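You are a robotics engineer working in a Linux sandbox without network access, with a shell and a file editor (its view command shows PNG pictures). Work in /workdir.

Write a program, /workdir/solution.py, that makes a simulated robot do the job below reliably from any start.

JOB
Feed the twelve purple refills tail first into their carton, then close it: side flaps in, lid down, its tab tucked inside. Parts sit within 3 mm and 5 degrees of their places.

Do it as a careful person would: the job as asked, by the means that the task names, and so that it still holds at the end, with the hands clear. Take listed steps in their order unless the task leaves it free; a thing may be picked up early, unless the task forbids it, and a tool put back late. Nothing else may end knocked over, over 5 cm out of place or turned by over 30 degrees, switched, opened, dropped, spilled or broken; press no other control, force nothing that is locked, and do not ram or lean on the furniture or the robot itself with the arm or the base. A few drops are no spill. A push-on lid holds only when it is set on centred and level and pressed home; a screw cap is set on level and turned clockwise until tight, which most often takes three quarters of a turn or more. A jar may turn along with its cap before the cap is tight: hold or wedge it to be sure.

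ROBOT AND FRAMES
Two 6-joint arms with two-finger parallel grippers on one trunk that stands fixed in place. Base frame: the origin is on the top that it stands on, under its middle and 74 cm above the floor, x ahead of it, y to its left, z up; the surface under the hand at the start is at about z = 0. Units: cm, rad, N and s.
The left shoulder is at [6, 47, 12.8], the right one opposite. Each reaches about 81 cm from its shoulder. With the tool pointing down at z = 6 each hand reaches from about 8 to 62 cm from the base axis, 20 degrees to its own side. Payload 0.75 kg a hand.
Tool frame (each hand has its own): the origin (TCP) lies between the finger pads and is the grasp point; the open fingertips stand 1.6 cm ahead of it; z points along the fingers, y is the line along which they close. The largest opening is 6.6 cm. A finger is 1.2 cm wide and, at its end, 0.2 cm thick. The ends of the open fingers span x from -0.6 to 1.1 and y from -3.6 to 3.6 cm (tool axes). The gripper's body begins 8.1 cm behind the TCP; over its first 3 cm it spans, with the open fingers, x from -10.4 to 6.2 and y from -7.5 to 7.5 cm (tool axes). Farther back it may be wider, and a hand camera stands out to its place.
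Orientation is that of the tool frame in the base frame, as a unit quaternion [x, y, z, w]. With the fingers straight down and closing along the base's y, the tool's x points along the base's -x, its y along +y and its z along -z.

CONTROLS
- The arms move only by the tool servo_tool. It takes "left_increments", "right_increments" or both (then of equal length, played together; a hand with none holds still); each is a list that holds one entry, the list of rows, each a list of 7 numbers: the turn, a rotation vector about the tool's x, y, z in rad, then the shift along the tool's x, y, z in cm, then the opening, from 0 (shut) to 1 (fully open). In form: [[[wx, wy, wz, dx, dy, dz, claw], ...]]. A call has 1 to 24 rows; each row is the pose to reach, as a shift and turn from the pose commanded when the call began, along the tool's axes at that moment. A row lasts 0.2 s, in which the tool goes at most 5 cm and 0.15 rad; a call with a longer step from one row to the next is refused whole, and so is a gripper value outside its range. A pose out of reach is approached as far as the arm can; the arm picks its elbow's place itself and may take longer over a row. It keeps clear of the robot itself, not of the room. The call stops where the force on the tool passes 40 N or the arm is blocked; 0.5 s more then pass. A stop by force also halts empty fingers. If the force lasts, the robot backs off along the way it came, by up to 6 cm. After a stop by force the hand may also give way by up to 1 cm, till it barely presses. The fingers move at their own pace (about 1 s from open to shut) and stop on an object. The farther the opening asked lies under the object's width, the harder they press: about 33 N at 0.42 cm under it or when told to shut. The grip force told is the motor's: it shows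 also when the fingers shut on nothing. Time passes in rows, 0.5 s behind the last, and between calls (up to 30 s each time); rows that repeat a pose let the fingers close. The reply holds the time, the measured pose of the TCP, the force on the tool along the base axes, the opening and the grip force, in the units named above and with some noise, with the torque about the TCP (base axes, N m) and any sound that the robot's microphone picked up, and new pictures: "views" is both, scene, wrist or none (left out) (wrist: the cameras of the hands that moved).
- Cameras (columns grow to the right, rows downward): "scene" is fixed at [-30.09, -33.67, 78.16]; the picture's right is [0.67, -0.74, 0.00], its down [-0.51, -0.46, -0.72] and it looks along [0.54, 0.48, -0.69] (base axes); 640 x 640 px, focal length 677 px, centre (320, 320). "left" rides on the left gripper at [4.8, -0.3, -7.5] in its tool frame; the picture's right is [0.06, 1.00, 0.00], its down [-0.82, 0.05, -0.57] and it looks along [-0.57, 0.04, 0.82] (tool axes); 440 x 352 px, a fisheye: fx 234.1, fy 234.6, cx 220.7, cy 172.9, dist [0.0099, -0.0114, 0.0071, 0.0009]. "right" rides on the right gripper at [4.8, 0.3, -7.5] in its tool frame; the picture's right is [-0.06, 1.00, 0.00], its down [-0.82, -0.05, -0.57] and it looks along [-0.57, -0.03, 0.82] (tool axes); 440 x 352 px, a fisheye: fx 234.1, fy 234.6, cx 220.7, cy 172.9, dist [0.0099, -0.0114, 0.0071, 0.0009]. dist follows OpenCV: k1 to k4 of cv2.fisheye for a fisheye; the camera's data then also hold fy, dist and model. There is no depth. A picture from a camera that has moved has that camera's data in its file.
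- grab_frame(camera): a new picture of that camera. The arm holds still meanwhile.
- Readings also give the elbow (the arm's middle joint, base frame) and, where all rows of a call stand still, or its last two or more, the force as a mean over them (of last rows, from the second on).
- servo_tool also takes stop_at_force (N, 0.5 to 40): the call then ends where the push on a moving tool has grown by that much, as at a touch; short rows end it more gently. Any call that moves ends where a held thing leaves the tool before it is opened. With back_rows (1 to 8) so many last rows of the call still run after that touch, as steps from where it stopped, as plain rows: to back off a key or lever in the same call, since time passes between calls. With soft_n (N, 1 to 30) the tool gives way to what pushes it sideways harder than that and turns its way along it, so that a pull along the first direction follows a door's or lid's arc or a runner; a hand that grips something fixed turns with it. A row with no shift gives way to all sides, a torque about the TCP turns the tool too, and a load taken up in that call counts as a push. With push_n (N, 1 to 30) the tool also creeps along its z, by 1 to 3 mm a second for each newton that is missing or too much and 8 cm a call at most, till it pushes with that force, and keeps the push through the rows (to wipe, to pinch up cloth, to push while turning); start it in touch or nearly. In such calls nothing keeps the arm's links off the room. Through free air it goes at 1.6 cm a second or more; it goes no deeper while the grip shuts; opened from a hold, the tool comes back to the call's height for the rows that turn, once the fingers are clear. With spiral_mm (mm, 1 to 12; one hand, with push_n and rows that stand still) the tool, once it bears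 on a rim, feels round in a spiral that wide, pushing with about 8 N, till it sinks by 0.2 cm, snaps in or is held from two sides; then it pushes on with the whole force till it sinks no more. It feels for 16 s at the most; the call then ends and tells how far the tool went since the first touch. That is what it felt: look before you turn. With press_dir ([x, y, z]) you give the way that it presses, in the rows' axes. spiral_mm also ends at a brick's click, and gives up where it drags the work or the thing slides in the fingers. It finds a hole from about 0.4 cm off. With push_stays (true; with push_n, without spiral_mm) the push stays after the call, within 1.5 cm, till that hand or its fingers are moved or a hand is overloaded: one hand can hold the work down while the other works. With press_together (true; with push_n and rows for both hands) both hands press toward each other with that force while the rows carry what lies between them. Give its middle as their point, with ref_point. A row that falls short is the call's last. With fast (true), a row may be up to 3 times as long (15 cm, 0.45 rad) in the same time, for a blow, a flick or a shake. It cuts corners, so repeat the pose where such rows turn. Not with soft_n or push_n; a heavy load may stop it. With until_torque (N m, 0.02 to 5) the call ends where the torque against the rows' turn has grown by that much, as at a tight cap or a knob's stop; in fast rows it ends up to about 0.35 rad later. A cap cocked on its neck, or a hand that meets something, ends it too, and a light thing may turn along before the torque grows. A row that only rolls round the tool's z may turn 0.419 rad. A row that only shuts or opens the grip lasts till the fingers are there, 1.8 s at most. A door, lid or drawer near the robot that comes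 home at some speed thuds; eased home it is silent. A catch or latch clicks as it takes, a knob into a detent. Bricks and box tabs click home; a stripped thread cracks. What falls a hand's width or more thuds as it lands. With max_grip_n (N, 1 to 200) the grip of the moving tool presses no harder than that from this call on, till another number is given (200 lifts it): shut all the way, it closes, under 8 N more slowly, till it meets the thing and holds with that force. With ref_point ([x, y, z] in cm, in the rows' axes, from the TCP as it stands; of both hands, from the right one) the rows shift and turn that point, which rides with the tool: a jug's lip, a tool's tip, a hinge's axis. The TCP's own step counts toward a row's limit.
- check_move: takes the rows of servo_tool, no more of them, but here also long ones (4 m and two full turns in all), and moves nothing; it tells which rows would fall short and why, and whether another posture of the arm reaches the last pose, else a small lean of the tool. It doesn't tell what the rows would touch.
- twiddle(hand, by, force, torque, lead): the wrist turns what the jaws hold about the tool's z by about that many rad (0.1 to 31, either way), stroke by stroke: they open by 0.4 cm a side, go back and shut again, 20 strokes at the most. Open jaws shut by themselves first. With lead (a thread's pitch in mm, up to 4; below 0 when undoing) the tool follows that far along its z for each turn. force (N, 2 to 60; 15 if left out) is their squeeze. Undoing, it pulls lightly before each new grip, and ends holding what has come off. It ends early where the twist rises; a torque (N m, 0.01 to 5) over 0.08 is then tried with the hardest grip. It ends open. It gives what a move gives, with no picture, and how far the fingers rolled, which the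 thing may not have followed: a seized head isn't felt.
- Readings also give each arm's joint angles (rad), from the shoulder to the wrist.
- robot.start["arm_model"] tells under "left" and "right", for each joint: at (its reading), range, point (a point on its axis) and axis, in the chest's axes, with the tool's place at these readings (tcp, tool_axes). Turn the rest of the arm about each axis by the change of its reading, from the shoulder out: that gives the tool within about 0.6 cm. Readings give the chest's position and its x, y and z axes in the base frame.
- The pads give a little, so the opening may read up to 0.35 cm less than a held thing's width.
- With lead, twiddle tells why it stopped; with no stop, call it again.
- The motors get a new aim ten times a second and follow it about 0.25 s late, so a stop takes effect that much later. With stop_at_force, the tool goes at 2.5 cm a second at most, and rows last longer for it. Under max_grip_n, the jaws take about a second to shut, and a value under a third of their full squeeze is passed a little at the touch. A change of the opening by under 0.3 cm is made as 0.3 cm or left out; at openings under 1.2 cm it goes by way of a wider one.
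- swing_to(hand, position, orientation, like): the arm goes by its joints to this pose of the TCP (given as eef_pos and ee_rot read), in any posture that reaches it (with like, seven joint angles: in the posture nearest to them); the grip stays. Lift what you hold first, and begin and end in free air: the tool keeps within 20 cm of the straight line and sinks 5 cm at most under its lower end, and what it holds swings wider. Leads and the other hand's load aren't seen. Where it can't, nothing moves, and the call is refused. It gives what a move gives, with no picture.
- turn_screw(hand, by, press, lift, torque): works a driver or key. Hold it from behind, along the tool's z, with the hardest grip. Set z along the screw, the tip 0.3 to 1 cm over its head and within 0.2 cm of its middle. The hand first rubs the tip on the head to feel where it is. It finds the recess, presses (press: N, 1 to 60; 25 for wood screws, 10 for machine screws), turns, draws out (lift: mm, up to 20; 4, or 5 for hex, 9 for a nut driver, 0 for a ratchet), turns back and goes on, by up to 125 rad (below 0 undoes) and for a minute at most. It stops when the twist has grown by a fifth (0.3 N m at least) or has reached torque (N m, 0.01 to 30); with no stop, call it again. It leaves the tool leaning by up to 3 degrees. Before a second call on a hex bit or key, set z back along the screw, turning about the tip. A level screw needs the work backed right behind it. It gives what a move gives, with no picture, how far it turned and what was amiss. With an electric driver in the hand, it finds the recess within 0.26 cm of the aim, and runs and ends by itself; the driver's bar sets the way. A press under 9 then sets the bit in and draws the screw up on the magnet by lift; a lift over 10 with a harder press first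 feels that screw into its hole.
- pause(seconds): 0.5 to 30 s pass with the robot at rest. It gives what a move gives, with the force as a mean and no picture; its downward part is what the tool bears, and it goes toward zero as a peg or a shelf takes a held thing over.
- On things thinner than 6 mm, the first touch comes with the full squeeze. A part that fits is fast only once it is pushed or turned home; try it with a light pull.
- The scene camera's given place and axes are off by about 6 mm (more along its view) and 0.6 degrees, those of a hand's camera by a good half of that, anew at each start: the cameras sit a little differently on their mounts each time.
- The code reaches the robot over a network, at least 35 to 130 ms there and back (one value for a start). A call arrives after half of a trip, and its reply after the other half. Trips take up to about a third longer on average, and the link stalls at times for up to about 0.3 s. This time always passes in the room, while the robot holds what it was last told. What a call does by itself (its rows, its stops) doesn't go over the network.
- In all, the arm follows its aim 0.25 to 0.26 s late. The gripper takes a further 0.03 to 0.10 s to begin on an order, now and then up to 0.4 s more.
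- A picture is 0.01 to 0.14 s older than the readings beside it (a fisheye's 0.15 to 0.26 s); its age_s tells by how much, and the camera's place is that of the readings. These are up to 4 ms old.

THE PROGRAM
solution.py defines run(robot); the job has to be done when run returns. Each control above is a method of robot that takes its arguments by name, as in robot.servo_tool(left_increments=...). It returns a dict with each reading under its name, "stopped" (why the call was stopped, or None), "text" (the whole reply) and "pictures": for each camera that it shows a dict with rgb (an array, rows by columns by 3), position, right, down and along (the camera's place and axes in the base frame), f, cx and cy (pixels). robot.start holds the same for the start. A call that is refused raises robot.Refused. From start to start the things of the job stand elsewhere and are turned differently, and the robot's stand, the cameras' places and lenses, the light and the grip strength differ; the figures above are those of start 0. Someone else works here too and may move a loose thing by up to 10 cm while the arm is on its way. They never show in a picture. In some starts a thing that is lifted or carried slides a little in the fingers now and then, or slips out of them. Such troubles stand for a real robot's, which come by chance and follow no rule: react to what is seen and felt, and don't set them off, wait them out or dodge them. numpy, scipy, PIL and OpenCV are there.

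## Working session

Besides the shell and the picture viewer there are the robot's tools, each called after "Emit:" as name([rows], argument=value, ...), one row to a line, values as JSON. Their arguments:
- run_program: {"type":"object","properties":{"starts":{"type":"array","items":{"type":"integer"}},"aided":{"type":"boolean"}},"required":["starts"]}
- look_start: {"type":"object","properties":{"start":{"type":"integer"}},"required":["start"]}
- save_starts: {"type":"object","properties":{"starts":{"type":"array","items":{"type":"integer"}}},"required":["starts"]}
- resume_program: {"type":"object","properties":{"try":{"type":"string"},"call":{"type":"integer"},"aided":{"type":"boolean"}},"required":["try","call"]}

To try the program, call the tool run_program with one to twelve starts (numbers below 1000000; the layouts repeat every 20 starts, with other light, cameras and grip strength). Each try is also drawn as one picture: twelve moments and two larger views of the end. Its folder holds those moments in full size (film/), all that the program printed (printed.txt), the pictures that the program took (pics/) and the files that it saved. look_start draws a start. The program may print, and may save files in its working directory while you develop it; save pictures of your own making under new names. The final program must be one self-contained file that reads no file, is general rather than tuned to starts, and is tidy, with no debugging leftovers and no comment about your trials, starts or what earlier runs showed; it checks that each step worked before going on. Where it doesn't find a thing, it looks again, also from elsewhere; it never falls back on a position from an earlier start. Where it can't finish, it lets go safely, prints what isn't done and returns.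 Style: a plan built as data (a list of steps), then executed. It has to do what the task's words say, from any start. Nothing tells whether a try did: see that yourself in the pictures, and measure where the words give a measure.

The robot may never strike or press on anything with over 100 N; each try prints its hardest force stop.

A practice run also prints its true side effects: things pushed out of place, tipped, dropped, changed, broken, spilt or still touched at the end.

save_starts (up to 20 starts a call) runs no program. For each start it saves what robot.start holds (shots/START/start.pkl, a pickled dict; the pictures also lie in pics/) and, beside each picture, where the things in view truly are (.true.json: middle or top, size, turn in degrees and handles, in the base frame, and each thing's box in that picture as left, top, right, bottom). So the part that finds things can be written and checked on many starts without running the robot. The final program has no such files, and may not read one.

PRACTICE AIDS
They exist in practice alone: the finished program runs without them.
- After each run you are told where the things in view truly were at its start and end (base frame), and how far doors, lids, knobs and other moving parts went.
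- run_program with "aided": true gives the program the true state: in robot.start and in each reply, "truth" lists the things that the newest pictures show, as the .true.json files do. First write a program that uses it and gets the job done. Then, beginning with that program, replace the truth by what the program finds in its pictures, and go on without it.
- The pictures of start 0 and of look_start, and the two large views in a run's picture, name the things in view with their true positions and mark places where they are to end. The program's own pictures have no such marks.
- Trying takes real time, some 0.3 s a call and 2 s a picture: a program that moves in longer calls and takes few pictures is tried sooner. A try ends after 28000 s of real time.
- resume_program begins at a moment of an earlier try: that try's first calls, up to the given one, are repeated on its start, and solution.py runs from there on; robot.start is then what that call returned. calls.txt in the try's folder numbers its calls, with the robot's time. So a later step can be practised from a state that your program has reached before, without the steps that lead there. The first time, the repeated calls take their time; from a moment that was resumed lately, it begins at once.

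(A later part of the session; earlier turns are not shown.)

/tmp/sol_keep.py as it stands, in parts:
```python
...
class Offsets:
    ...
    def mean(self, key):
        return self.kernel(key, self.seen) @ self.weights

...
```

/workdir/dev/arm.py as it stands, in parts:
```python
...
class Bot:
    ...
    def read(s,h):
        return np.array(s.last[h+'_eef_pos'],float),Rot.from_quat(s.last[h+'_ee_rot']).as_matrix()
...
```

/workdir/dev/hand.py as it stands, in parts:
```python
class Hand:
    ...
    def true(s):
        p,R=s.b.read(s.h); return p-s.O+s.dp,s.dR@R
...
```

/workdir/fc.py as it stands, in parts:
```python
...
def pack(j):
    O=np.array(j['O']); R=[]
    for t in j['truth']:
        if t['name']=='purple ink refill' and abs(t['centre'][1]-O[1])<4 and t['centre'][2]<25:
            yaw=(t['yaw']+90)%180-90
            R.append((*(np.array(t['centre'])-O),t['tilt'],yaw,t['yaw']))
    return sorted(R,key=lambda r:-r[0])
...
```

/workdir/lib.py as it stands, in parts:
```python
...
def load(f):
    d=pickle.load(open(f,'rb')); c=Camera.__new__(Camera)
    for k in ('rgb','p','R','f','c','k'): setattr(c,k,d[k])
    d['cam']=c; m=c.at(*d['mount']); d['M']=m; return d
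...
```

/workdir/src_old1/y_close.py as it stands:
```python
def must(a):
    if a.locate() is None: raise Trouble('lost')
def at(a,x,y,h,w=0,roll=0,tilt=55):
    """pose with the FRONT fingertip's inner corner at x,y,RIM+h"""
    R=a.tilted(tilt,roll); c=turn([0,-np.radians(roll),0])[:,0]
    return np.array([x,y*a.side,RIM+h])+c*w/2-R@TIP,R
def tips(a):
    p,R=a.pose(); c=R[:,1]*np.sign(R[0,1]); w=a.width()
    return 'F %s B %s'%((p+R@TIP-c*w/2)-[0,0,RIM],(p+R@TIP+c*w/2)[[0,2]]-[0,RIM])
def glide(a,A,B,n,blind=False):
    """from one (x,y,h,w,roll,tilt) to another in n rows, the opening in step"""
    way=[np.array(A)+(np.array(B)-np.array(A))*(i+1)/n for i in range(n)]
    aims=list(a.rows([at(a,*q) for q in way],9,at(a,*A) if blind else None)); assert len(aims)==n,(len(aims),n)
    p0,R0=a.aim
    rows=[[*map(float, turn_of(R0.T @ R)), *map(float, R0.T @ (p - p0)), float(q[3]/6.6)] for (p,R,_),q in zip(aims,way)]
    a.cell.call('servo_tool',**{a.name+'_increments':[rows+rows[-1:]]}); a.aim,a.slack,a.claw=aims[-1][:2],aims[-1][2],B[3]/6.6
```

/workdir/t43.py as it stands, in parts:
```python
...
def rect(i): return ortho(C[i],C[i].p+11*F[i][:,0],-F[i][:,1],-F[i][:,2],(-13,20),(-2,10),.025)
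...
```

```bash
cd /workdir && python3 - <<'E'
import pickle,numpy as np,cv2
d=pickle.load(open('v/rect.pkl','rb'))
m=np.median(np.stack([x.astype(np.float32) for x in d]),0)
m=np.clip((m-np.percentile(m,1))/(np.percentile(m,99)-np.percentile(m,1)),0,1)*255
cv2.imwrite('v/leaf.png',cv2.resize(m.astype(np.uint8)[...,::-1],None,fx=.5,fy=.5,interpolation=cv2.INTER_AREA))
E
cat t41.py | head -40
```

```text
exec(open('lib.py').read())
from scipy.optimize import least_squares
from scipy.special import erf
ims=pickle.load(open('v/sheet.pkl','rb'))
def gray(i): return cv2.cvtColor(ims[i],cv2.COLOR_RGB2GRAY).astype(float)
def fit(g,p0,p1,half=11):
    ys=np.arange(p0[1],p1[1],1.); d=np.arange(-half,half+.1,1.); ym=ys.mean()
    k=(p1[0]-p0[0])/(p1[1]-p0[1]); u0=p0[0]+k*(ym-p0[1])
    for _ in range(3):
        X=np.round(u0+k*(ys-ym))[:,None]+d; Y=np.broadcast_to(ys[:,None],X.shape); V=g[Y.astype(int),X.astype(int)]
        def res(q):
            s=(X-q[0]-q[1]*(Y-ym))/q[2]; A=np.stack([1+0*s,erf(s/1.414),np.exp(-s*s/2/q[3]**2)],-1).reshape(-1,3)
            return A@np.linalg.lstsq(A,V.ravel(),rcond=None)[0]-V.ravel()
        q=least_squares(res,[u0,k,2.6,1.1],bounds=([0,-1,2.2,1],[2e3,1,3.2,2.5])).x; u0,k=q[:2]
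    return u0,k,ym
def shift(i,j,box):
    a,b=gray(i).astype(np.float32),gray(j).astype(np.float32); x0,y0,x1,y1=box
    r=cv2.matchTemplate(b,a[y0:y1,x0:x1],cv2.TM_CCOEFF_NORMED); y,x=np.unravel_index(r.argmax(),r.shape); return np.array([x-x0,y-y0])
P4=dict(left=((403,680),(441,1160)),fr=((563,960),(583,1190)),br=((605,650),(656,1110)),s1=((433,510),(444,655)),s2=((500,520),(511,670)),div=((461,450),(477,665)),ol=((396,440),(403,560)))
P3=dict(left=((423,800),(460,1150)),fr=((583,1040),(600,1200)),br=((619,760),(665,1150)),s1=((463,610),(479,770)),s2=((529,615),(546,780)),div=((490,545),(513,785)),ol=((423,540),(437,670)))
out=[]
for ref,others,P,box,yr in((3,(3,4,5),P4,(380,360,640,900),680),(1,(0,1,2),P3,(400,460,660,1000),790)):
    for j in others:
        s=shift(ref,j,box); g=gray(j); im=ims[j].copy(); U={}
        for n,(a,b) in P.items():
            u,k,ym=fit(g,np.array(a)+s,np.array(b)+s); U[n]=(u,k,ym)
            cv2.line(im,(int(u+k*(a[1]+s[1]-ym)),int(a[1]+s[1])),(int(u+k*(b[1]+s[1]-ym)),int(b[1]+s[1])),(255,255,0),1)
        # common vanishing point from the carton's edges
        y=yr+s[1]; uu={n:u+k*(y-ym) for n,(u,k,ym) in U.items()}
        kk=np.polyfit([uu[n] for n in U],[U[n][1] for n in U],1,w=[abs(P[n][1][1]-P[n][0][1])**1.5 for n in U])
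        uu={n:u+np.polyval(kk,uu[n])*(y-ym) for n,(u,k,ym) in U.items()}
        sx=(uu['br']-uu['fr'])/4.6; sy=(uu['fr']-uu['left'])/5.32; mid=(uu['fr']+uu['left'])/2
        print(j,{n:float(round(v[1],3)) for n,v in U.items()},'sx %.1f sy %.1f'%(sx,sy),'x stripes %.2f div %.2f'%(((uu['s1']+uu['s2'])/2-mid)/sx-2.3,(uu['div']-mid)/sx-2.3),'y %.2f'%((uu['s2']-uu['s1'])/2/sy),'outer %.2f'%((uu['div']-uu['ol'])/sy))
        out.append(im[300:1300,340:720])
grid(out,6)
for ref,j,rows,x0,x1 in ((3,3,(730,820),425,570),(1,1,(810,900),465,600)):
    im=ims[j].astype(float); red=im[...,0]-im[...,1]; k=.087 if j==3 else .118
    xs=np.arange(x0,x1,1.); pr=np.mean([map_coordinates(red,[0*xs+y,xs+k*(y-(680 if j==3 else 790))],order=1) for y in range(*rows)],0)
    print(j,' '.join('%d:%d'%(x,v) for x,v in zip(xs[::2],pr[::2]) if v>10))
```

View /workdir/v/leaf.png

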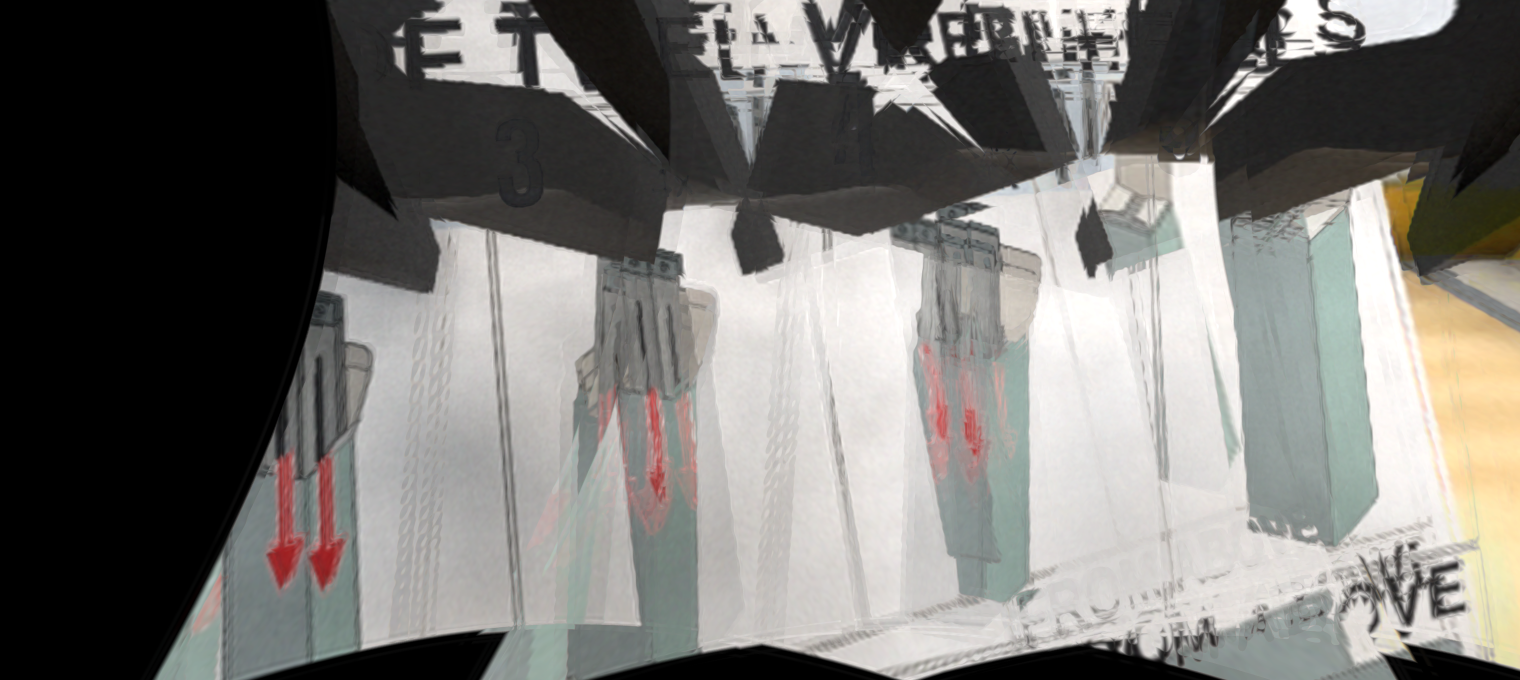

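```bash
cd /workdir && python3 - <<'E'
import pickle,numpy as np,cv2
d=pickle.load(open('v/sheet.pkl','rb'))
out=[]
for i in (0,1,3,4,6,7):
    m=d[i][150:1450,200:800].astype(np.float32)
    m=np.clip((m-np.percentile(m,1))/(np.percentile(m,99)-np.percentile(m,1)),0,1)**0.8*255
    out.append(m.astype(np.uint8))
cv2.imwrite('v/leaf.png',cv2.resize(np.hstack(out)[...,::-1],None,fx=.55,fy=.55,interpolation=cv2.INTER_AREA))
E
```

```text
(no output)
```

View /workdir/v/leaf.png

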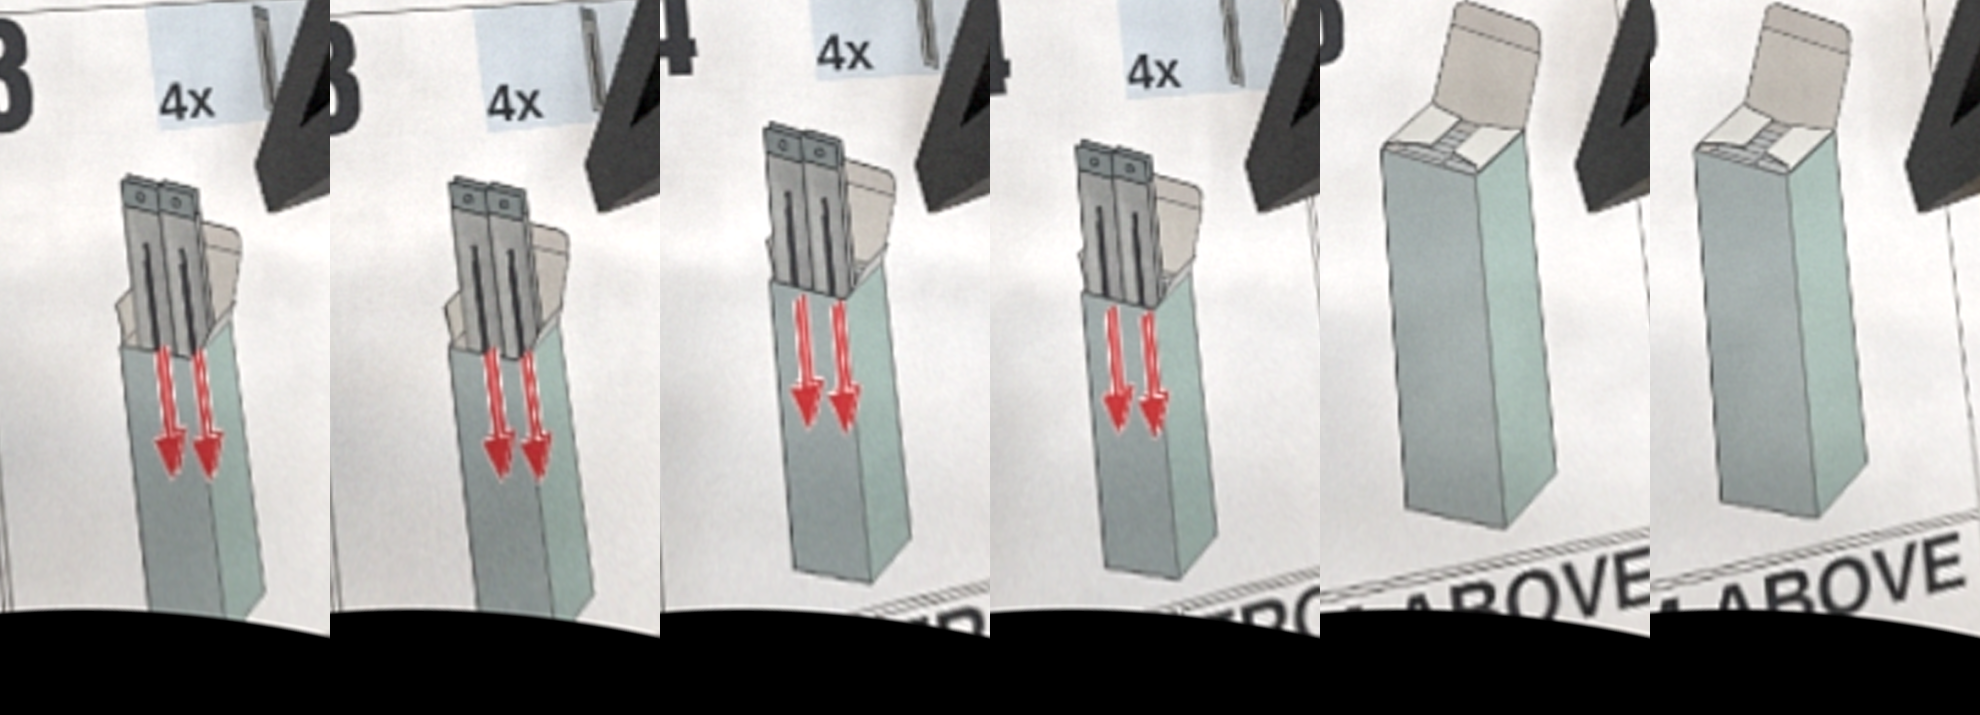

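```bash
cd /workdir && cat fc.py | head -50; ls runs/*/truth.txt | wc -l; python3 - <<'E'
import json,glob
f=sorted(glob.glob('runs/*/truth.txt'))[-1]
d=json.loads(open(f).read().split('\n')[-2])
for t in d['truth']:
    if 'carton' in t['name'] or t is d['truth'][0]: print({k:v for k,v in t.items() if k not in('box','handles')})
E
```

```text
import sys,json,numpy as np
def pack(j):
    O=np.array(j['O']); R=[]
    for t in j['truth']:
        if t['name']=='purple ink refill' and abs(t['centre'][1]-O[1])<4 and t['centre'][2]<25:
            yaw=(t['yaw']+90)%180-90
            R.append((*(np.array(t['centre'])-O),t['tilt'],yaw,t['yaw']))
    return sorted(R,key=lambda r:-r[0])
def top(j):
    O=np.array(j['O']); s=''
    for t in j['truth']:
        if t['name'].endswith('lid'): s+='t%+.0f%+.0f '%tuple(10*(np.array(t['pivot'])-O-[2.05,0,0])[:2])
    return s
def f(r):
    return '%.1f%s%.0f%s%d%+d%s'%(r[0],'LR'[int(r[1]>0)],abs(r[1])*10-10,'/' if r[3]!=90 else '|',abs(90-r[3]),r[4],'^%.1f'%(r[2]-10.5) if r[2]>10.7 else '')
def fmt(j): return top(j)+' '.join(f(r) for r in pack(j))
def errs(j):
    R=pack(j); out=[]
    for s in (-1,1):
        row=[r for r in R if r[1]*s>0]
        if len(row)!=6: return 'n/a'
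        out.append([(r[0]-(1.63-.652*k),abs(r[1])-1.33,r[4],abs(90-r[3])) for k,r in enumerate(row)])
    E=[out[(k+i)%2][k] for k in range(6) for i in range(2)]
    return 'dx '+' '.join('%+3.0f'%(100*e[0]) for e in E)+' | dy '+' '.join('%.0f'%(-10*e[1]) for e in E)+' | tw '+' '.join('%d'%e[2] for e in E)+' | lean '+''.join('%d'%e[3] for e in E)+' | worst %.2f %.1f'%(max(np.hypot(e[0],e[1]) for e in E),max(np.hypot(e[2]*(e[3]>0),e[3]) for e in E))
if __name__=='__main__':
    mode=sys.argv[1]
    for d in sys.argv[2:]:
        J=[json.loads(l) for l in open(d+'/truth.txt')]
        if mode=='steps':
            print(d[5:])
            for j in J:
                if j['tag'].startswith('feed'): print(' ',j['tag'][12:],fmt(j))
        elif mode=='early':
            print(d[5:])
            for j in J[:24]:
                if 'trial' not in j['tag'] and 'held' not in j['tag']: print(' ',j['tag'].replace('feed refill ',''),fmt(j))
        elif mode=='err':
            K=[j for j in J if j['tag']=='end']; print(d[5:],top(K[-1]),errs(K[-1])) if K else print(d,'no end')
        else:
            for j in J:
                if j['tag'].split()[0] in mode.split(','): print(' ',j['n'],j['tag'],fmt(j))
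85
{'name': 'purple ink refill', 'centre': [17.1, -0.6, 10.5], 'size': [18.0, 2.7, 0.4], 'yaw': 4.0, 'tilt': 93, 'foot_top_z': [1.5, 19.5]}
{'name': 'purple ink carton tuck tab', 'centre': [23.4, 0.4, 24.1], 'moves': 'turns', 'axis': [0.0, -1.0, 0.0], 'pivot': [23.2, 0.4, 23.5], 'now': 12.0, 'shut_open': [100.0, 0.0]}
{'name': 'purple ink carton lid', 'centre': [22.0, 0.4, 21.7], 'moves': 'turns', 'axis': [0.0, 1.0, 0.0], 'pivot': [20.9, 0.4, 20.1], 'now': 121.9, 'shut_open': [0.0, 150.0]}
{'name': 'purple ink carton left flap', 'centre': [18.9, 3.1, 21.2], 'moves': 'turns', 'axis': [-1.0, 0.0, 0.0], 'pivot': [18.8, 3.1, 20.1], 'now': 87.6, 'shut_open': [0.0, 140.0]}
{'name': 'purple ink carton right flap', 'centre': [19.0, -2.7, 21.0], 'moves': 'turns', 'axis': [1.0, 0.0, 0.0], 'pivot': [18.8, -2.2, 20.1], 'now': 118.0, 'shut_open': [0.0, 140.0]}
```

```bash
cd /workdir && cat > score.py <<'E'
import sys,json,glob,numpy as np
from fc import pack
for f in sorted(glob.glob('runs/*/truth.txt')):
    try: J=[json.loads(l) for l in open(f)]
    except Exception: continue
    K=[j for j in J if j['tag']=='end']
    if not K: continue
    R=pack(K[-1]); E=[]
    rows=[[r for r in R if r[1]*s>0] for s in (-1,1)]
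    if any(len(r)!=6 for r in rows): continue
    for row in rows: E+=[(r[0]-(1.63-.652*k),abs(r[1])-1.3,r[4],abs(90-r[3])) for k,r in enumerate(row)]
    E=np.array(E); d=np.hypot(E[:,0],E[:,1]); tw=abs(E[:,2])*(E[:,3]>0)
    print(f[5:-10].replace('_start',':'),'pos max %.2f n>.3 %d | y %.2f | twist max %d n>4 %d | lean %s'%(d.max(),(d>.3).sum(),1.3+E[:,1].mean(),tw.max(),(tw>4).sum(),''.join('%d'%e for e in E[:6,3])))
E
python3 score.py
```

```text
049:3013 pos max 0.66 n>.3 1 | y 1.16 | twist max 11 n>4 7 | lean 111223
049:3136 pos max 0.71 n>.3 2 | y 1.16 | twist max 9 n>4 6 | lean 233334
057:1021 pos max 0.85 n>.3 8 | y 1.22 | twist max 4 n>4 0 | lean 233455
057:1384 pos max 0.74 n>.3 7 | y 1.21 | twist max 4 n>4 0 | lean 122333
057:3013 pos max 0.83 n>.3 8 | y 1.21 | twist max 3 n>4 0 | lean 123333
059:1021 pos max 0.48 n>.3 6 | y 1.18 | twist max 0 n>4 0 | lean 000000
067:1021 pos max 0.70 n>.3 7 | y 1.16 | twist max 4 n>4 0 | lean 001112
067:1384 pos max 0.84 n>.3 10 | y 1.23 | twist max 2 n>4 0 | lean 012234
072:1021 pos max 0.41 n>.3 1 | y 1.20 | twist max 8 n>4 3 | lean 122333
075:1021 pos max 0.34 n>.3 2 | y 1.20 | twist max 11 n>4 5 | lean 122223
075:3013 pos max 0.54 n>.3 6 | y 1.22 | twist max 20 n>4 2 | lean 000123
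076:1021 pos max 0.37 n>.3 2 | y 1.21 | twist max 0 n>4 0 | lean 000000
081:1021 pos max 0.44 n>.3 4 | y 1.23 | twist max 7 n>4 5 | lean 311110
081:1384 pos max 0.54 n>.3 6 | y 1.23 | twist max 10 n>4 5 | lean 322110
087:1384 pos max 1.16 n>.3 7 | y 1.18 | twist max 15 n>4 4 | lean 112220
088:1021 pos max 0.44 n>.3 3 | y 1.23 | twist max 11 n>4 5 | lean 111113
088:1384 pos max 0.45 n>.3 4 | y 1.18 | twist max 11 n>4 7 | lean 111220
090:1021 pos max 0.34 n>.3 4 | y 1.19 | twist max 11 n>4 5 | lean 233334
090:1384 pos max 0.33 n>.3 3 | y 1.18 | twist max 14 n>4 6 | lean 122334
091:1021 pos max 0.44 n>.3 3 | y 1.23 | twist max 16 n>4 3 | lean 011221
091:1384 pos max 0.52 n>.3 2 | y 1.21 | twist max 10 n>4 4 | lean 011223
092:1021 pos max 0.64 n>.3 9 | y 1.21 | twist max 12 n>4 2 | lean 002211
092:1384 pos max 0.56 n>.3 9 | y 1.19 | twist max 12 n>4 4 | lean 001122
093:1021 pos max 0.42 n>.3 5 | y 1.22 | twist max 13 n>4 3 | lean 211110
096:1021 pos max 0.83 n>.3 10 | y 1.23 | twist max 8 n>4 1 | lean 012333
096:1384 pos max 0.53 n>.3 5 | y 1.24 | twist max 11 n>4 2 | lean 122223
097:1021 pos max 1.03 n>.3 8 | y 1.23 | twist max 5 n>4 2 | lean 345667
097:1384 pos max 1.03 n>.3 8 | y 1.23 | twist max 4 n>4 0 | lean 234556
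098:1021 pos max 0.83 n>.3 9 | y 1.22 | twist max 8 n>4 1 | lean 234445
098:1384 pos max 1.03 n>.3 10 | y 1.24 | twist max 3 n>4 0 | lean 123455
```

```bash
cd /workdir && python3 - <<'E'
import json,glob,numpy as np,collections
from fc import pack
seen={}
for f in glob.glob('shots/*/pics/*.true.json'):
    d=json.load(open(f)); L=d if isinstance(d,list) else d.get('things',d)
    for t in L:
        if 'size' in t: seen.setdefault(t['name'],set()).add(tuple(t['size']))
C=collections.Counter(); X=collections.Counter()
for f in sorted(glob.glob('runs/*/truth.txt')):
    try: J=[json.loads(l) for l in open(f)]
    except Exception: continue
    for j in J:
        for t in j['truth']:
            if 'size' in t: seen.setdefault(t['name'],set()).add(tuple(t['size']))
        if j['tag'].startswith(('feed','end')):
            for r in pack(j):
                if r[2]<10.7: C[round(abs(r[1]),1)]+=1; X[round(r[0],1)]+=1
for k,v in seen.items(): print(k,list(v)[:4])
print(sorted(C.items())); print(sorted(X.items())[:4],sorted(X.items())[-4:])
E
ls t4*.py t5*.py | while read f; do echo "$f: $(sed -n 2,3p $f | cut -c1-110 | tr '\n' ' ')"; done
```

```text
purple ink refill [(18.0, 2.7, 0.4)]
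purple ink refill carton [(5.4, 4.7, 18.8)]
refill packing board [(54.0, 17.0, 6.9)]
refill carton leaflet [(42.0, 19.3, 26.5)]
[(np.float64(0.2), 1), (np.float64(0.3), 4), (np.float64(0.4), 4), (np.float64(0.5), 4), (np.float64(0.6), 16), (np.float64(0.7), 17), (np.float64(0.8), 12), (np.float64(0.9), 60), (np.float64(1.0), 249), (np.float64(1.1), 643), (np.float64(1.2), 1595), (np.float64(1.3), 1411), (np.float64(1.4), 33), (np.float64(1.8), 1)]
[(np.float64(-2.1), 14), (np.float64(-2.0), 57), (np.float64(-1.9), 52), (np.float64(-1.8), 59)] [(np.float64(1.8), 152), (np.float64(1.9), 200), (np.float64(2.0), 117), (np.float64(2.1), 10)]
t4.py: exec(open('dev/base.py').read()); exec(open('dev/fit.py').read()) from scipy.optimize import least_squares 
t40.py: import re,os ims=[] 
t41.py: from scipy.optimize import least_squares from scipy.special import erf 
t42.py: from scipy.optimize import minimize from scipy.ndimage import gaussian_filter1d 
t43.py: from scipy.optimize import least_squares from scipy.special import erf 
t44.py: print(MODEL['right']['range'].round(2).tolist()) for tilt in (40,34,28,22): 
t45.py: s=S0; print(s['left_ee_rot'],s['left_eef_pos'],s['left_joint angles'],{k:v for k,v in s['pictures']['left'].it for h,side in(('right',-1),('left',1)): 
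t46.py: from fc import pack for d in sorted(glob.glob('runs/0[6-8]*')): 
t47.py: ims=[] for f in sorted(glob.glob(sys.argv[1]+'/*gauge.pkl')): 
t48.py: def strip(d,edge):     M=d['M']; z=np.arange(2.5,18.6,.1); y=np.arange(-1,1.001,.02) 
t49.py: np.set_printoptions(precision=0,suppress=True) def pose(side,tail,lean,ylean=0): 
t5.py: exec(open('dev/base.py').read()) np.set_printoptions(precision=3,suppress=True,linewidth=150) 
t50.py: from fc import pack,top,f for d in sorted(glob.glob('runs/0[5-8]*')): 
t51.py: for h,side in (('left',1),('right',-1)):     R0=tilted(side,40); tail=R0.T@(np.array([0,-.85*side,1.3-19.35]))*[1,0,1] 
t52.py: for y0 in (-5,0,5):   for tilt in (40,34,28,22,16): 
t53.py: print(MODEL['left']['range']) for y0 in (-5,0): 
t54.py: np.set_printoptions(precision=2,suppress=True,linewidth=200) for y0 in (0,-5,5): 
t55.py: exec(open('/workdir/ik.py').read().split("if __name__")[0]) np.set_printoptions(precision=3,suppress=True,linewidth=200) 
```

```bash
cd /workdir && python3 - <<'E'
import pickle,numpy as np,cv2
d=pickle.load(open('v/sheet.pkl','rb'))
out=[]
for i,(x,y) in ((0,(400,450)),(2,(400,450)),(3,(370,350)),(5,(370,350))):
    m=d[i][y:y+230,x:x+200].astype(np.float32)
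    m=np.clip((m-np.percentile(m,1))/(np.percentile(m,99)-np.percentile(m,1)),0,1)**0.7*255
    out.append(cv2.resize(m.astype(np.uint8),None,fx=2,fy=2,interpolation=cv2.INTER_CUBIC))
cv2.imwrite('v/leaf.png',np.hstack(out)[...,::-1])
E
head -30 t43.py | cut -c1-220
```

```text
exec(open('lib.py').read())
from scipy.optimize import least_squares
from scipy.special import erf
fs=sorted(glob.glob('runs/010_start1/pics/*_right.png'))[1:]
C=[pic(f) for f in fs]; F=pickle.load(open('v/frames.pkl','rb'))
def rect(i): return ortho(C[i],C[i].p+11*F[i][:,0],-F[i][:,1],-F[i][:,2],(-13,20),(-2,10),.025)
def raw(i):
    v,u=np.mgrid[:352,:440]; d=C[i].rays(np.stack([u,v],-1).astype(float))@F[i]
    return ((-d[...,1]/d[...,0]*11+13)/.025).ravel(),((-d[...,2]/d[...,0]*11+2)/.025).ravel(),C[i].rgb.reshape(-1,3).astype(float)
def line(U,V,G,u0,v0,v1,half=5.5):
    for _ in range(2):
        m=(abs(U-u0)<half)&(V>v0)&(V<v1)
        def res(q):
            s=(U[m]-q[0])/q[1]; A=np.stack([1+0*s,erf(s/1.414),np.exp(-s*s/2/q[2]**2)],-1); return A@np.linalg.lstsq(A,G[m],rcond=None)[0]-G[m]
        u0=least_squares(res,[u0,1.3,1.1],bounds=([0,.8,1],[2e3,2.2,2])).x[0]
    return u0
ref=rect(0); T=cv2.cvtColor(ref[205:385,610:725],cv2.COLOR_RGB2GRAY); rows=[]
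guess={(0,2):(294,236),(0,3):(618,232),(3,3):(287,182),(3,4):(606,176)}
PL={}
for (j,panel),(gu,gv) in guess.items():
    T=cv2.cvtColor(rect(j)[gv-60:gv+130,gu-10:gu+105],cv2.COLOR_RGB2GRAY)
    for i in range(j,j+3):
        r=cv2.matchTemplate(cv2.cvtColor(rect(i),cv2.COLOR_RGB2GRAY)[:,gu-60:gu+160],T,cv2.TM_CCOEFF_NORMED); y,x=np.unravel_index(r.argmax(),r.shape); u,v=x+gu-60+10,y+60
        U,V,RGB=raw(i); G=RGB.mean(1); lo=v+150 if panel==2 else v+190
        l=line(U,V,G,u,v+10,lo); f=line(U,V,G,u+59,v+122,lo); b=line(U,V,G,u+95,v+10,lo)
        sx=(b-f)/4.6; sy=(f-l)/5.32; mid=(l+f)/2; X=lambda u:(u-mid)/sx-2.3
        d={2:25.5,3:15,4:4.5}[panel]+u
        s1,s2,dv=(line(U,V,G,d+k,v-65,v-8) for k in (15,45,30))
        m=(V>v+25)&(V<v+60)&(U>l)&(U<b); w=np.clip(RGB[m,0]-RGB[m,1]-8,0,None); ar=(w*U[m]).sum()/w.sum()
        print(panel,i,'sx %.2f sy %.2f az %.1f'%(sx,sy,np.degrees(np.arctan2(sx,sy))),'stripes %.2f div %.2f arrows %.2f'%(X((s1+s2)/2),X(dv),X(ar)),'y %.3f'%((s2-s1)/2/sy))
```

View /workdir/v/leaf.png

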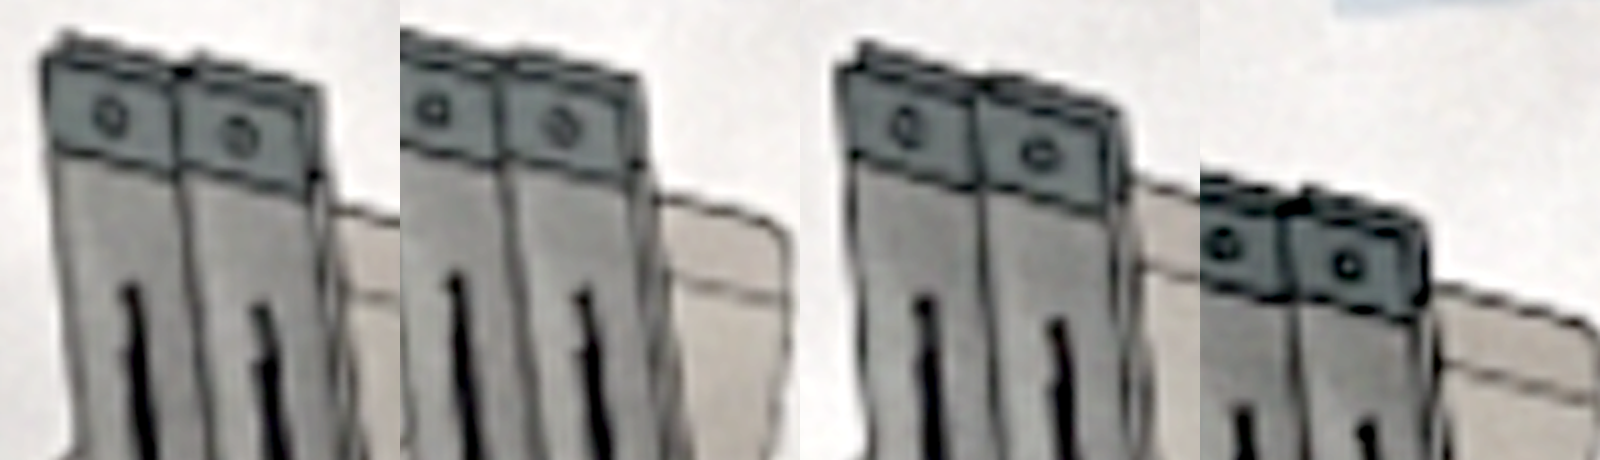

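```bash
cd /workdir && python3 - <<'E'
import json,glob,numpy as np,collections
from fc import pack
A=collections.defaultdict(list)
for f in sorted(glob.glob('runs/*/truth.txt')):
    try: J=[json.loads(l) for l in open(f)]
    except Exception: continue
    K=[j for j in J if j['tag'].startswith(('feed','end'))]
    if not K: continue
    R=[r for r in pack(K[-1]) if r[2]<10.8]
    if R: A[f[5:8]].append('%d:%.2f/%d'%(len(R),np.mean([abs(r[1]) for r in R]),sum(r[3]==90 for r in R)))
print('  '.join(k+'['+' '.join(v)+']' for k,v in A.items()))
E
for r in 059 076; do python3 fc.py err runs/${r}_start1021; done; diff <(sed -n '/^GRASP=/,$p' runs/076_start1021/solution.py) src/e82.py | head -0; sed -n '/fill study hooks/,$p' runs/076_start1021/solution.py | tail -n +18 | cut -c1-200 | grep -v "^D.S" | head -90
```

```text
049[12:1.16/0 12:1.16/0]  050[7:1.17/5]  052[1:1.20/0 4:1.23/3 1:1.30/0]  053[9:1.17/0]  054[12:1.18/1 12:1.22/0]  057[12:1.22/1 12:1.21/0 12:1.21/1]  058[1:1.30/0 1:1.30/0 1:1.20/0]  059[12:1.18/12 1:1.00/0 9:1.17/1]  067[12:1.16/4 12:1.22/2]  072[12:1.20/0 1:1.30/0 9:1.22/0]  075[12:1.20/0 2:0.90/0 12:1.22/5]  076[12:1.21/12]  079[1:1.20/0 3:1.23/2]  080[6:1.27/0 7:1.19/0]  081[12:1.22/3 12:1.23/1]  083[4:1.15/0 4:1.25/0]  084[1:1.10/0]  087[9:1.21/1 12:1.18/1]  088[12:1.23/0 12:1.18/1]  089[3:1.27/0 3:1.13/0]  090[12:1.19/0 12:1.18/0]  091[12:1.23/1 12:1.21/1]  092[12:1.21/4 12:1.19/2]  093[12:1.22/1 3:0.90/0]  096[12:1.23/2 12:1.24/0]  097[12:1.23/0 12:1.23/0]  098[12:1.22/0 12:1.24/0]  106[9:1.21/0 11:1.22/6]  110[7:1.23/0]  113[5:1.22/2 5:1.18/0]  114[4:1.23/4 4:1.20/4]  115[12:1.20/11 12:1.16/12]  116[8:1.16/2 9:1.22/2]  117[10:1.23/6 9:1.20/0]
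059_start1021 t-0+0  dx +27  +7 +12 +32 +37  +7  +3 +23 +28  -2 -17 +33 | dy 1 1 0 1 3 3 0 2 2 0 0 1 | tw -2 -16 0 -4 -1 -1 -2 -3 3 5 -1 -1 | lean 000000000000 | worst 0.50 0.0
076_start1021 t+0+0  dx +17 -13  -8 -18 -23 -23  -7 -27 -22 -22 -17 -37 | dy 3 2 0 1 1 0 1 1 1 0 1 0 | tw -3 -3 1 0 -6 -3 -5 -3 -6 -8 0 15 | lean 000000000000 | worst 0.37 0.0
def fill_and_close():
    PLAN.insert(16,Step('look',close_up,(),1))
D.trace=False
def rows(tag):
    dump(tag)
def show(cell,attempt,tag):
    arm=cell.arms['left']
    for y,z in ((-1,27),(0.5,24.5)):
        arm.move(steep(arm,-0.5,y,z+1.5),opening=5.3); arm.move(steep(arm,-0.5,y,z),speed=1); cell.call('pause',seconds=1)
        keep(arm,arm.look(),'fill'); dump(tag)
    arm.move(steep(arm,0,0,27),steep(arm,0,12,27))
_gl=Arm.glide
def glide(self,*a,**k):
    _gl(self,*a,**k); self.cell.picture(self.name); dump(sys._getframe(1).f_code.co_name+str(D.n))
Arm.glide=glide
def fake_tuck(cell,attempt):
    left, right = cell.arms.values()
    left.move(steep(left, 0, 12, 28), opening=OPENING)
    hold_lid(right, 1.4)
    with suppress(Trouble): pinch_tab(left, right, .5)
    left.glide(astride(left, -3.5, 1.5, 6.6, 12), 6.6, pressing=True)
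    left.move(steep(left, 0, 4, 27), opening=OPENING, max_grip_n=200)
    right.glide(flat(right, -1.0, 1.2, 0.9))
    right.glide(flat(right, -1.2, 1.2, 3), pressing=True)
    stand_by(right)
    view_from_above(left); dump('after')
    left.move(steep(left, 0, 12, 28), opening=OPENING)
def reopen(cell,attempt):
    left, right = cell.arms.values()
    right.move(flat(right,-3.5,5,1.3),opening=0); right.move(flat(right,-3.5,1.2,1.0),speed=1)
    right.move(flat(right,-1,1.2,1.3),flat(right,1,1.2,2.2),flat(right,2.8,1.2,2.2),speed=.3)
    cell.picture('right'); dump('open')
    right.move(flat(right,0,1.2,3),speed=.2); stand_by(right)
PLAN[19:]=[Step('fake',fake_tuck,(),1),Step('reopen',reopen,(),1),Step('show',show,('end',),1)]
```

```bash
cd /workdir; cat runs/115_start1384/close.txt | head -32 | cut -c1-150; cat st.sh; cat src/y_close.py | cut -c1-200; ls runs/115_start1384 runs/115_start1021 | grep state
```

```text
461 l lower_lid F[-0.57  0.78] B[3.2  2.05] w4.01 0N lef 19 lid 98.4 rig 19.7 tuc 12.6 [2. 0.] 1.9 0.1 -0.5 -1.0 | 1.7 1.1 0.5 -0.2 -0.8 -1.5
463 l lower_lid F[-0.72  0.61] B[2.03 1.75] w3.01 0N lef 13.3 lid 74.2 rig 20.1 tuc 12.6 [2. 0.] 1.9 0.1 -0.5 -1.0 | 1.7 1.1 0.5 -0.2 -0.8 -1.5
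465 l lower_lid F[-0.87  0.68] B[1.06 1.5 ] w2.12 0N lef 14.6 lid 58.2 rig 18.9 tuc 12.6 [1.6 0. ] 1.1/6 -0.5/5 -1.0/4 -1.5/4 | 0.9/6 0.3/6 -0.3/5 -0.
474 r meet_lid T[ 0.3  -1.19  2.33] lef 11.9 lid 45.9 rig 11.9 tuc 12.6 [1.6 0. ] 1.0/7 -0.6/5 -1.1/4 -1.6/4 | 0.8/7 0.2/6 -0.3/5 -0.8/5 -1.4/4
478 r lower_lid T[-0.53 -1.19  1.41] lef 5.1 lid 22.2 rig 5.1 tuc 12.6 [1.6 0. ] 1.0/7 -0.6/5 -1.1/4 -1.6/3 | 0.8/7 0.2/6 -0.3/6 -0.8/5
480 r press_lid T[-1.1  -1.08  0.28] lef 1.4 lid -0 rig 1.4 tuc 12.6 [2.1 0. ] 1.2/5 -0.4/4 -0.9/3 -1.4/2 | 1.0/5 0.4/5 -0.1/4 -0.6/3
482 r press_lid T[-1.14 -1.2   2.82] lef 8.3 lid 35.5 rig 8.3 tuc 12.7 [2.1 0. ] 1.2/5 -0.4/4 -0.9/3 -1.4/2 | 1.0/5 0.4/5 -0.1/4 -0.6/3 -1.1/2
486 TOP 44.3 False False lef 12.7 lid 47.7 rig 12.7 tuc 12.8 [2.1 0. ] -0.4/4 -0.9/3 -1.4/2 | 1.0/5 0.4/5 -0.1/4 -0.6/3 -1.1/2
499 r meet_lid T[ 0.13 -1.12  2.29] lef 8.6 lid 36.4 rig 8.6 tuc 12.8 [2.1 0. ] -0.4/4 -0.9/3 -1.4/2 | -0.6/3 -1.1/2 -1.8/2
501 r hold_lid T[-0.81 -1.06  1.47] lid 18.3 rig 4.4 tuc 12.8 [2.1 0. ]  | -1.2/2 -1.8/2
505 r settled T[-0.71 -1.25  1.47] lid 19.7 rig 4.6 tuc 12.8 [2.1 0. ]  |  est 18.8
516 l settled F[-3.78  0.93] B[ 2.59 -0.83] w6.61 0N lid 19.9 rig 4.7 tuc 12.8 [2.1 0. ]  |  est 18.9
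518 l pinch_tab F[-3.38  0.78] B[ 2.28 -0.78] w5.87 5N lid 22.2 rig 5.1 tuc 21 [1.9 0. ]  | 
520 l pinch_tab F[-2.37  0.63] B[ 1.97 -0.36] w4.45 8N lid 28.5 rig 6.6 tuc 100 [1.6 0.1] -1.2/4 -1.7/3 | -1.4/4
524 l pinch_tab F[-2.04  0.62] B[ 2.27 -0.22] w4.39 7N lid 25 rig 5.7 tuc 100 [1.9 0.1] -1.6/2 | 
526 r sink_tab T[-0.47 -1.07  1.24] lid 16.7 rig 4.1 tuc 100 [2.  0.3] -1.6/2 | 
528 l loosen F[-2.18  0.63] B[ 2.55 -0.28] w4.82 0N lid 7.2 rig 2.5 tuc 92.9 [ 1.8 -0.1]  | 
530 r sink_tab T[-0.97 -0.93  0.7 ] lid 7.2 rig 2.5 tuc 92.9 [1.8 0. ]  | 
532 l sink_tab F[-2.37  2.07] B[2.92 0.9 ] w5.42 0N lid 7.2 rig 2.5 tuc 92.1 [1.7 0. ]  | 
535 r press_lid T[-0.94 -0.89  0.66] lid 7 rig 2.5 tuc 91.1 [1.6 0. ]  | 
537 r press_lid T[-1.08 -0.74  0.69] lid 6.9 rig 2.4 tuc 90.5 [1.6 0.1]  | 
539 r press_lid T[-1.12 -0.71  0.71] lid 6.8 rig 2.4 tuc 90.1 [1.5 0.1]  | 
541 r press_lid T[-1.4  -1.08  2.54] lid 7.7 rig 2.6 tuc 91.7 [2.1 0.1]  | 
545 TOP 5.8 False False lid 7.7 rig 2.6 tuc 91.7 [2.1 0.1]  | 
551 TOP 8.8 False False lid 7.7 rig 2.6 tuc 91.7 [2.1 0.1]  | 
562 r meet_lid T[ 0.14 -1.23  2.45] lid 7.7 rig 2.6 tuc 91.7 [2.1 0.1]  | 
564 r hold_lid T[-0.81 -1.29  1.64] lid 7.7 rig 2.6 tuc 91.7 [2.1 0.1]  | 
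569 r settled T[-0.79 -1.22  1.38] lid 7.7 tuc 91.7 [2.1 0.1]  |  est 16.9
571 r press_lid T[-0.97 -1.07  0.66] lid 7.2 tuc 90.8 [1.6 0. ]  | 
573 r press_lid T[-1.04 -1.03  0.65] lid 7 tuc 90.3 [1.6 0. ]  | 
575 r press_lid T[-1.09 -0.91  0.66] lid 6.8 tuc 89.9 [1.5 0.1]  | 
577 r press_lid T[-1.3  -1.24  2.98] lid 7.7 tuc 91.3 [2.1 0.1]  | 
#!/bin/sh
# st.sh run stepnumber -> src/s_state.py ; prints the call number
f=$(ls /workdir/runs/$1/state_$2_*.txt); echo $f
sed 's/^STATE [0-9]* /D.S=/' $f > /workdir/src/s_state.py
def must(a):
    if a.locate() is None: raise Trouble('lost')
def at(a,x,y,h,w=0,roll=0,tilt=68):
    """pose with the FRONT fingertip's inner corner at x,y,RIM+h"""
    R=a.tilted(tilt)@turn([0,0,np.radians(roll)*a.side]) if roll>0 else a.tilted(tilt,roll)
    c=R[:,1]*np.sign(R[0,1])
    return np.array([x,y*a.side,RIM+h])+c*w/2-R@TIP,R
def tips(a):
    p,R=a.pose(); c=R[:,1]*np.sign(R[0,1]); w=a.width()
    return 'F%s B%s'%((p+R@TIP-c*w/2)-[0,0,RIM],(p+R@TIP+c*w/2)[[0,2]]-[0,RIM]) if w>.3 else 'T%s'%((p+R@TIP)-[0,0,RIM])
def glide(a,A,B,n,blind=False,**o):
    """from one (x,y,h,w,roll) to another in n rows, the opening in step"""
    way=[np.array(A)+(np.array(B)-np.array(A))*(i+1)/n for i in range(n)]
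    aims=list(a.rows([at(a,*q) for q in way],9,at(a,*A) if blind else None)); assert len(aims)==n,(len(aims),n)
    p0,R0=a.aim
    rows=[[*map(float, turn_of(R0.T @ R)), *map(float, R0.T @ (p - p0)), float(q[3]/6.6)] for (p,R,_),q in zip(aims,way)]
    a.cell.call('servo_tool',**{a.name+'_increments':[rows+rows[-1:]]},**o); a.aim,a.slack,a.claw=aims[-1][:2],aims[-1][2],B[3]/6.6
def script(cell,steps,log=None):
    """modes: m move, s settle, g glide, b blind glide; l locate; o keep a picture"""
    for hand,mode,*q in steps:
        a=cell.arms['left' if hand=='L' else 'right']; o=q.pop() if q and isinstance(q[-1],dict) else {}
        if q: q=(list(q)+[0,0,68][len(q)-3:])
        if 'm' in mode: a.move(at(a,*q),claw=q[3]/6.6,**o)
        if 'g' in mode or 'b' in mode: glide(a,a.q,q,o.pop('n',6),'b' in mode,**o)
        if 'w' in mode: a.grip(q[3]/6.6,**o)
        if 'l' in mode: a.locate()
        if 's' in mode: a.settle(*at(a,*q),.12,3)
        if q: a.q=q
        if 'o' in mode: keep(a,a.camera(),'obs')
        if 'S' in mode: state_of(cell)
        if 'p' in mode or 'o' in mode:
            if 'p' in mode: cell.picture('scene')
            d={t['name'][18:]:t for t in D.truth if 'now' in t}
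            print(D.n,hand,tuple(q[:4]),tips(a),'w%.2f'%a.width(),' '.join('%s %g'%(k[:3],v['now']) for k,v in sorted(d.items())),(np.array(d['lid']['pivot'])-D.O).round(1)[:2] if 'lid' in d else '',f
state_16_418.txt
state_18_453.txt
state_19_483.txt
state_20_574.txt
state_4_27.txt
state_16_429.txt
state_18_459.txt
state_19_489.txt
state_4_28.txt
```

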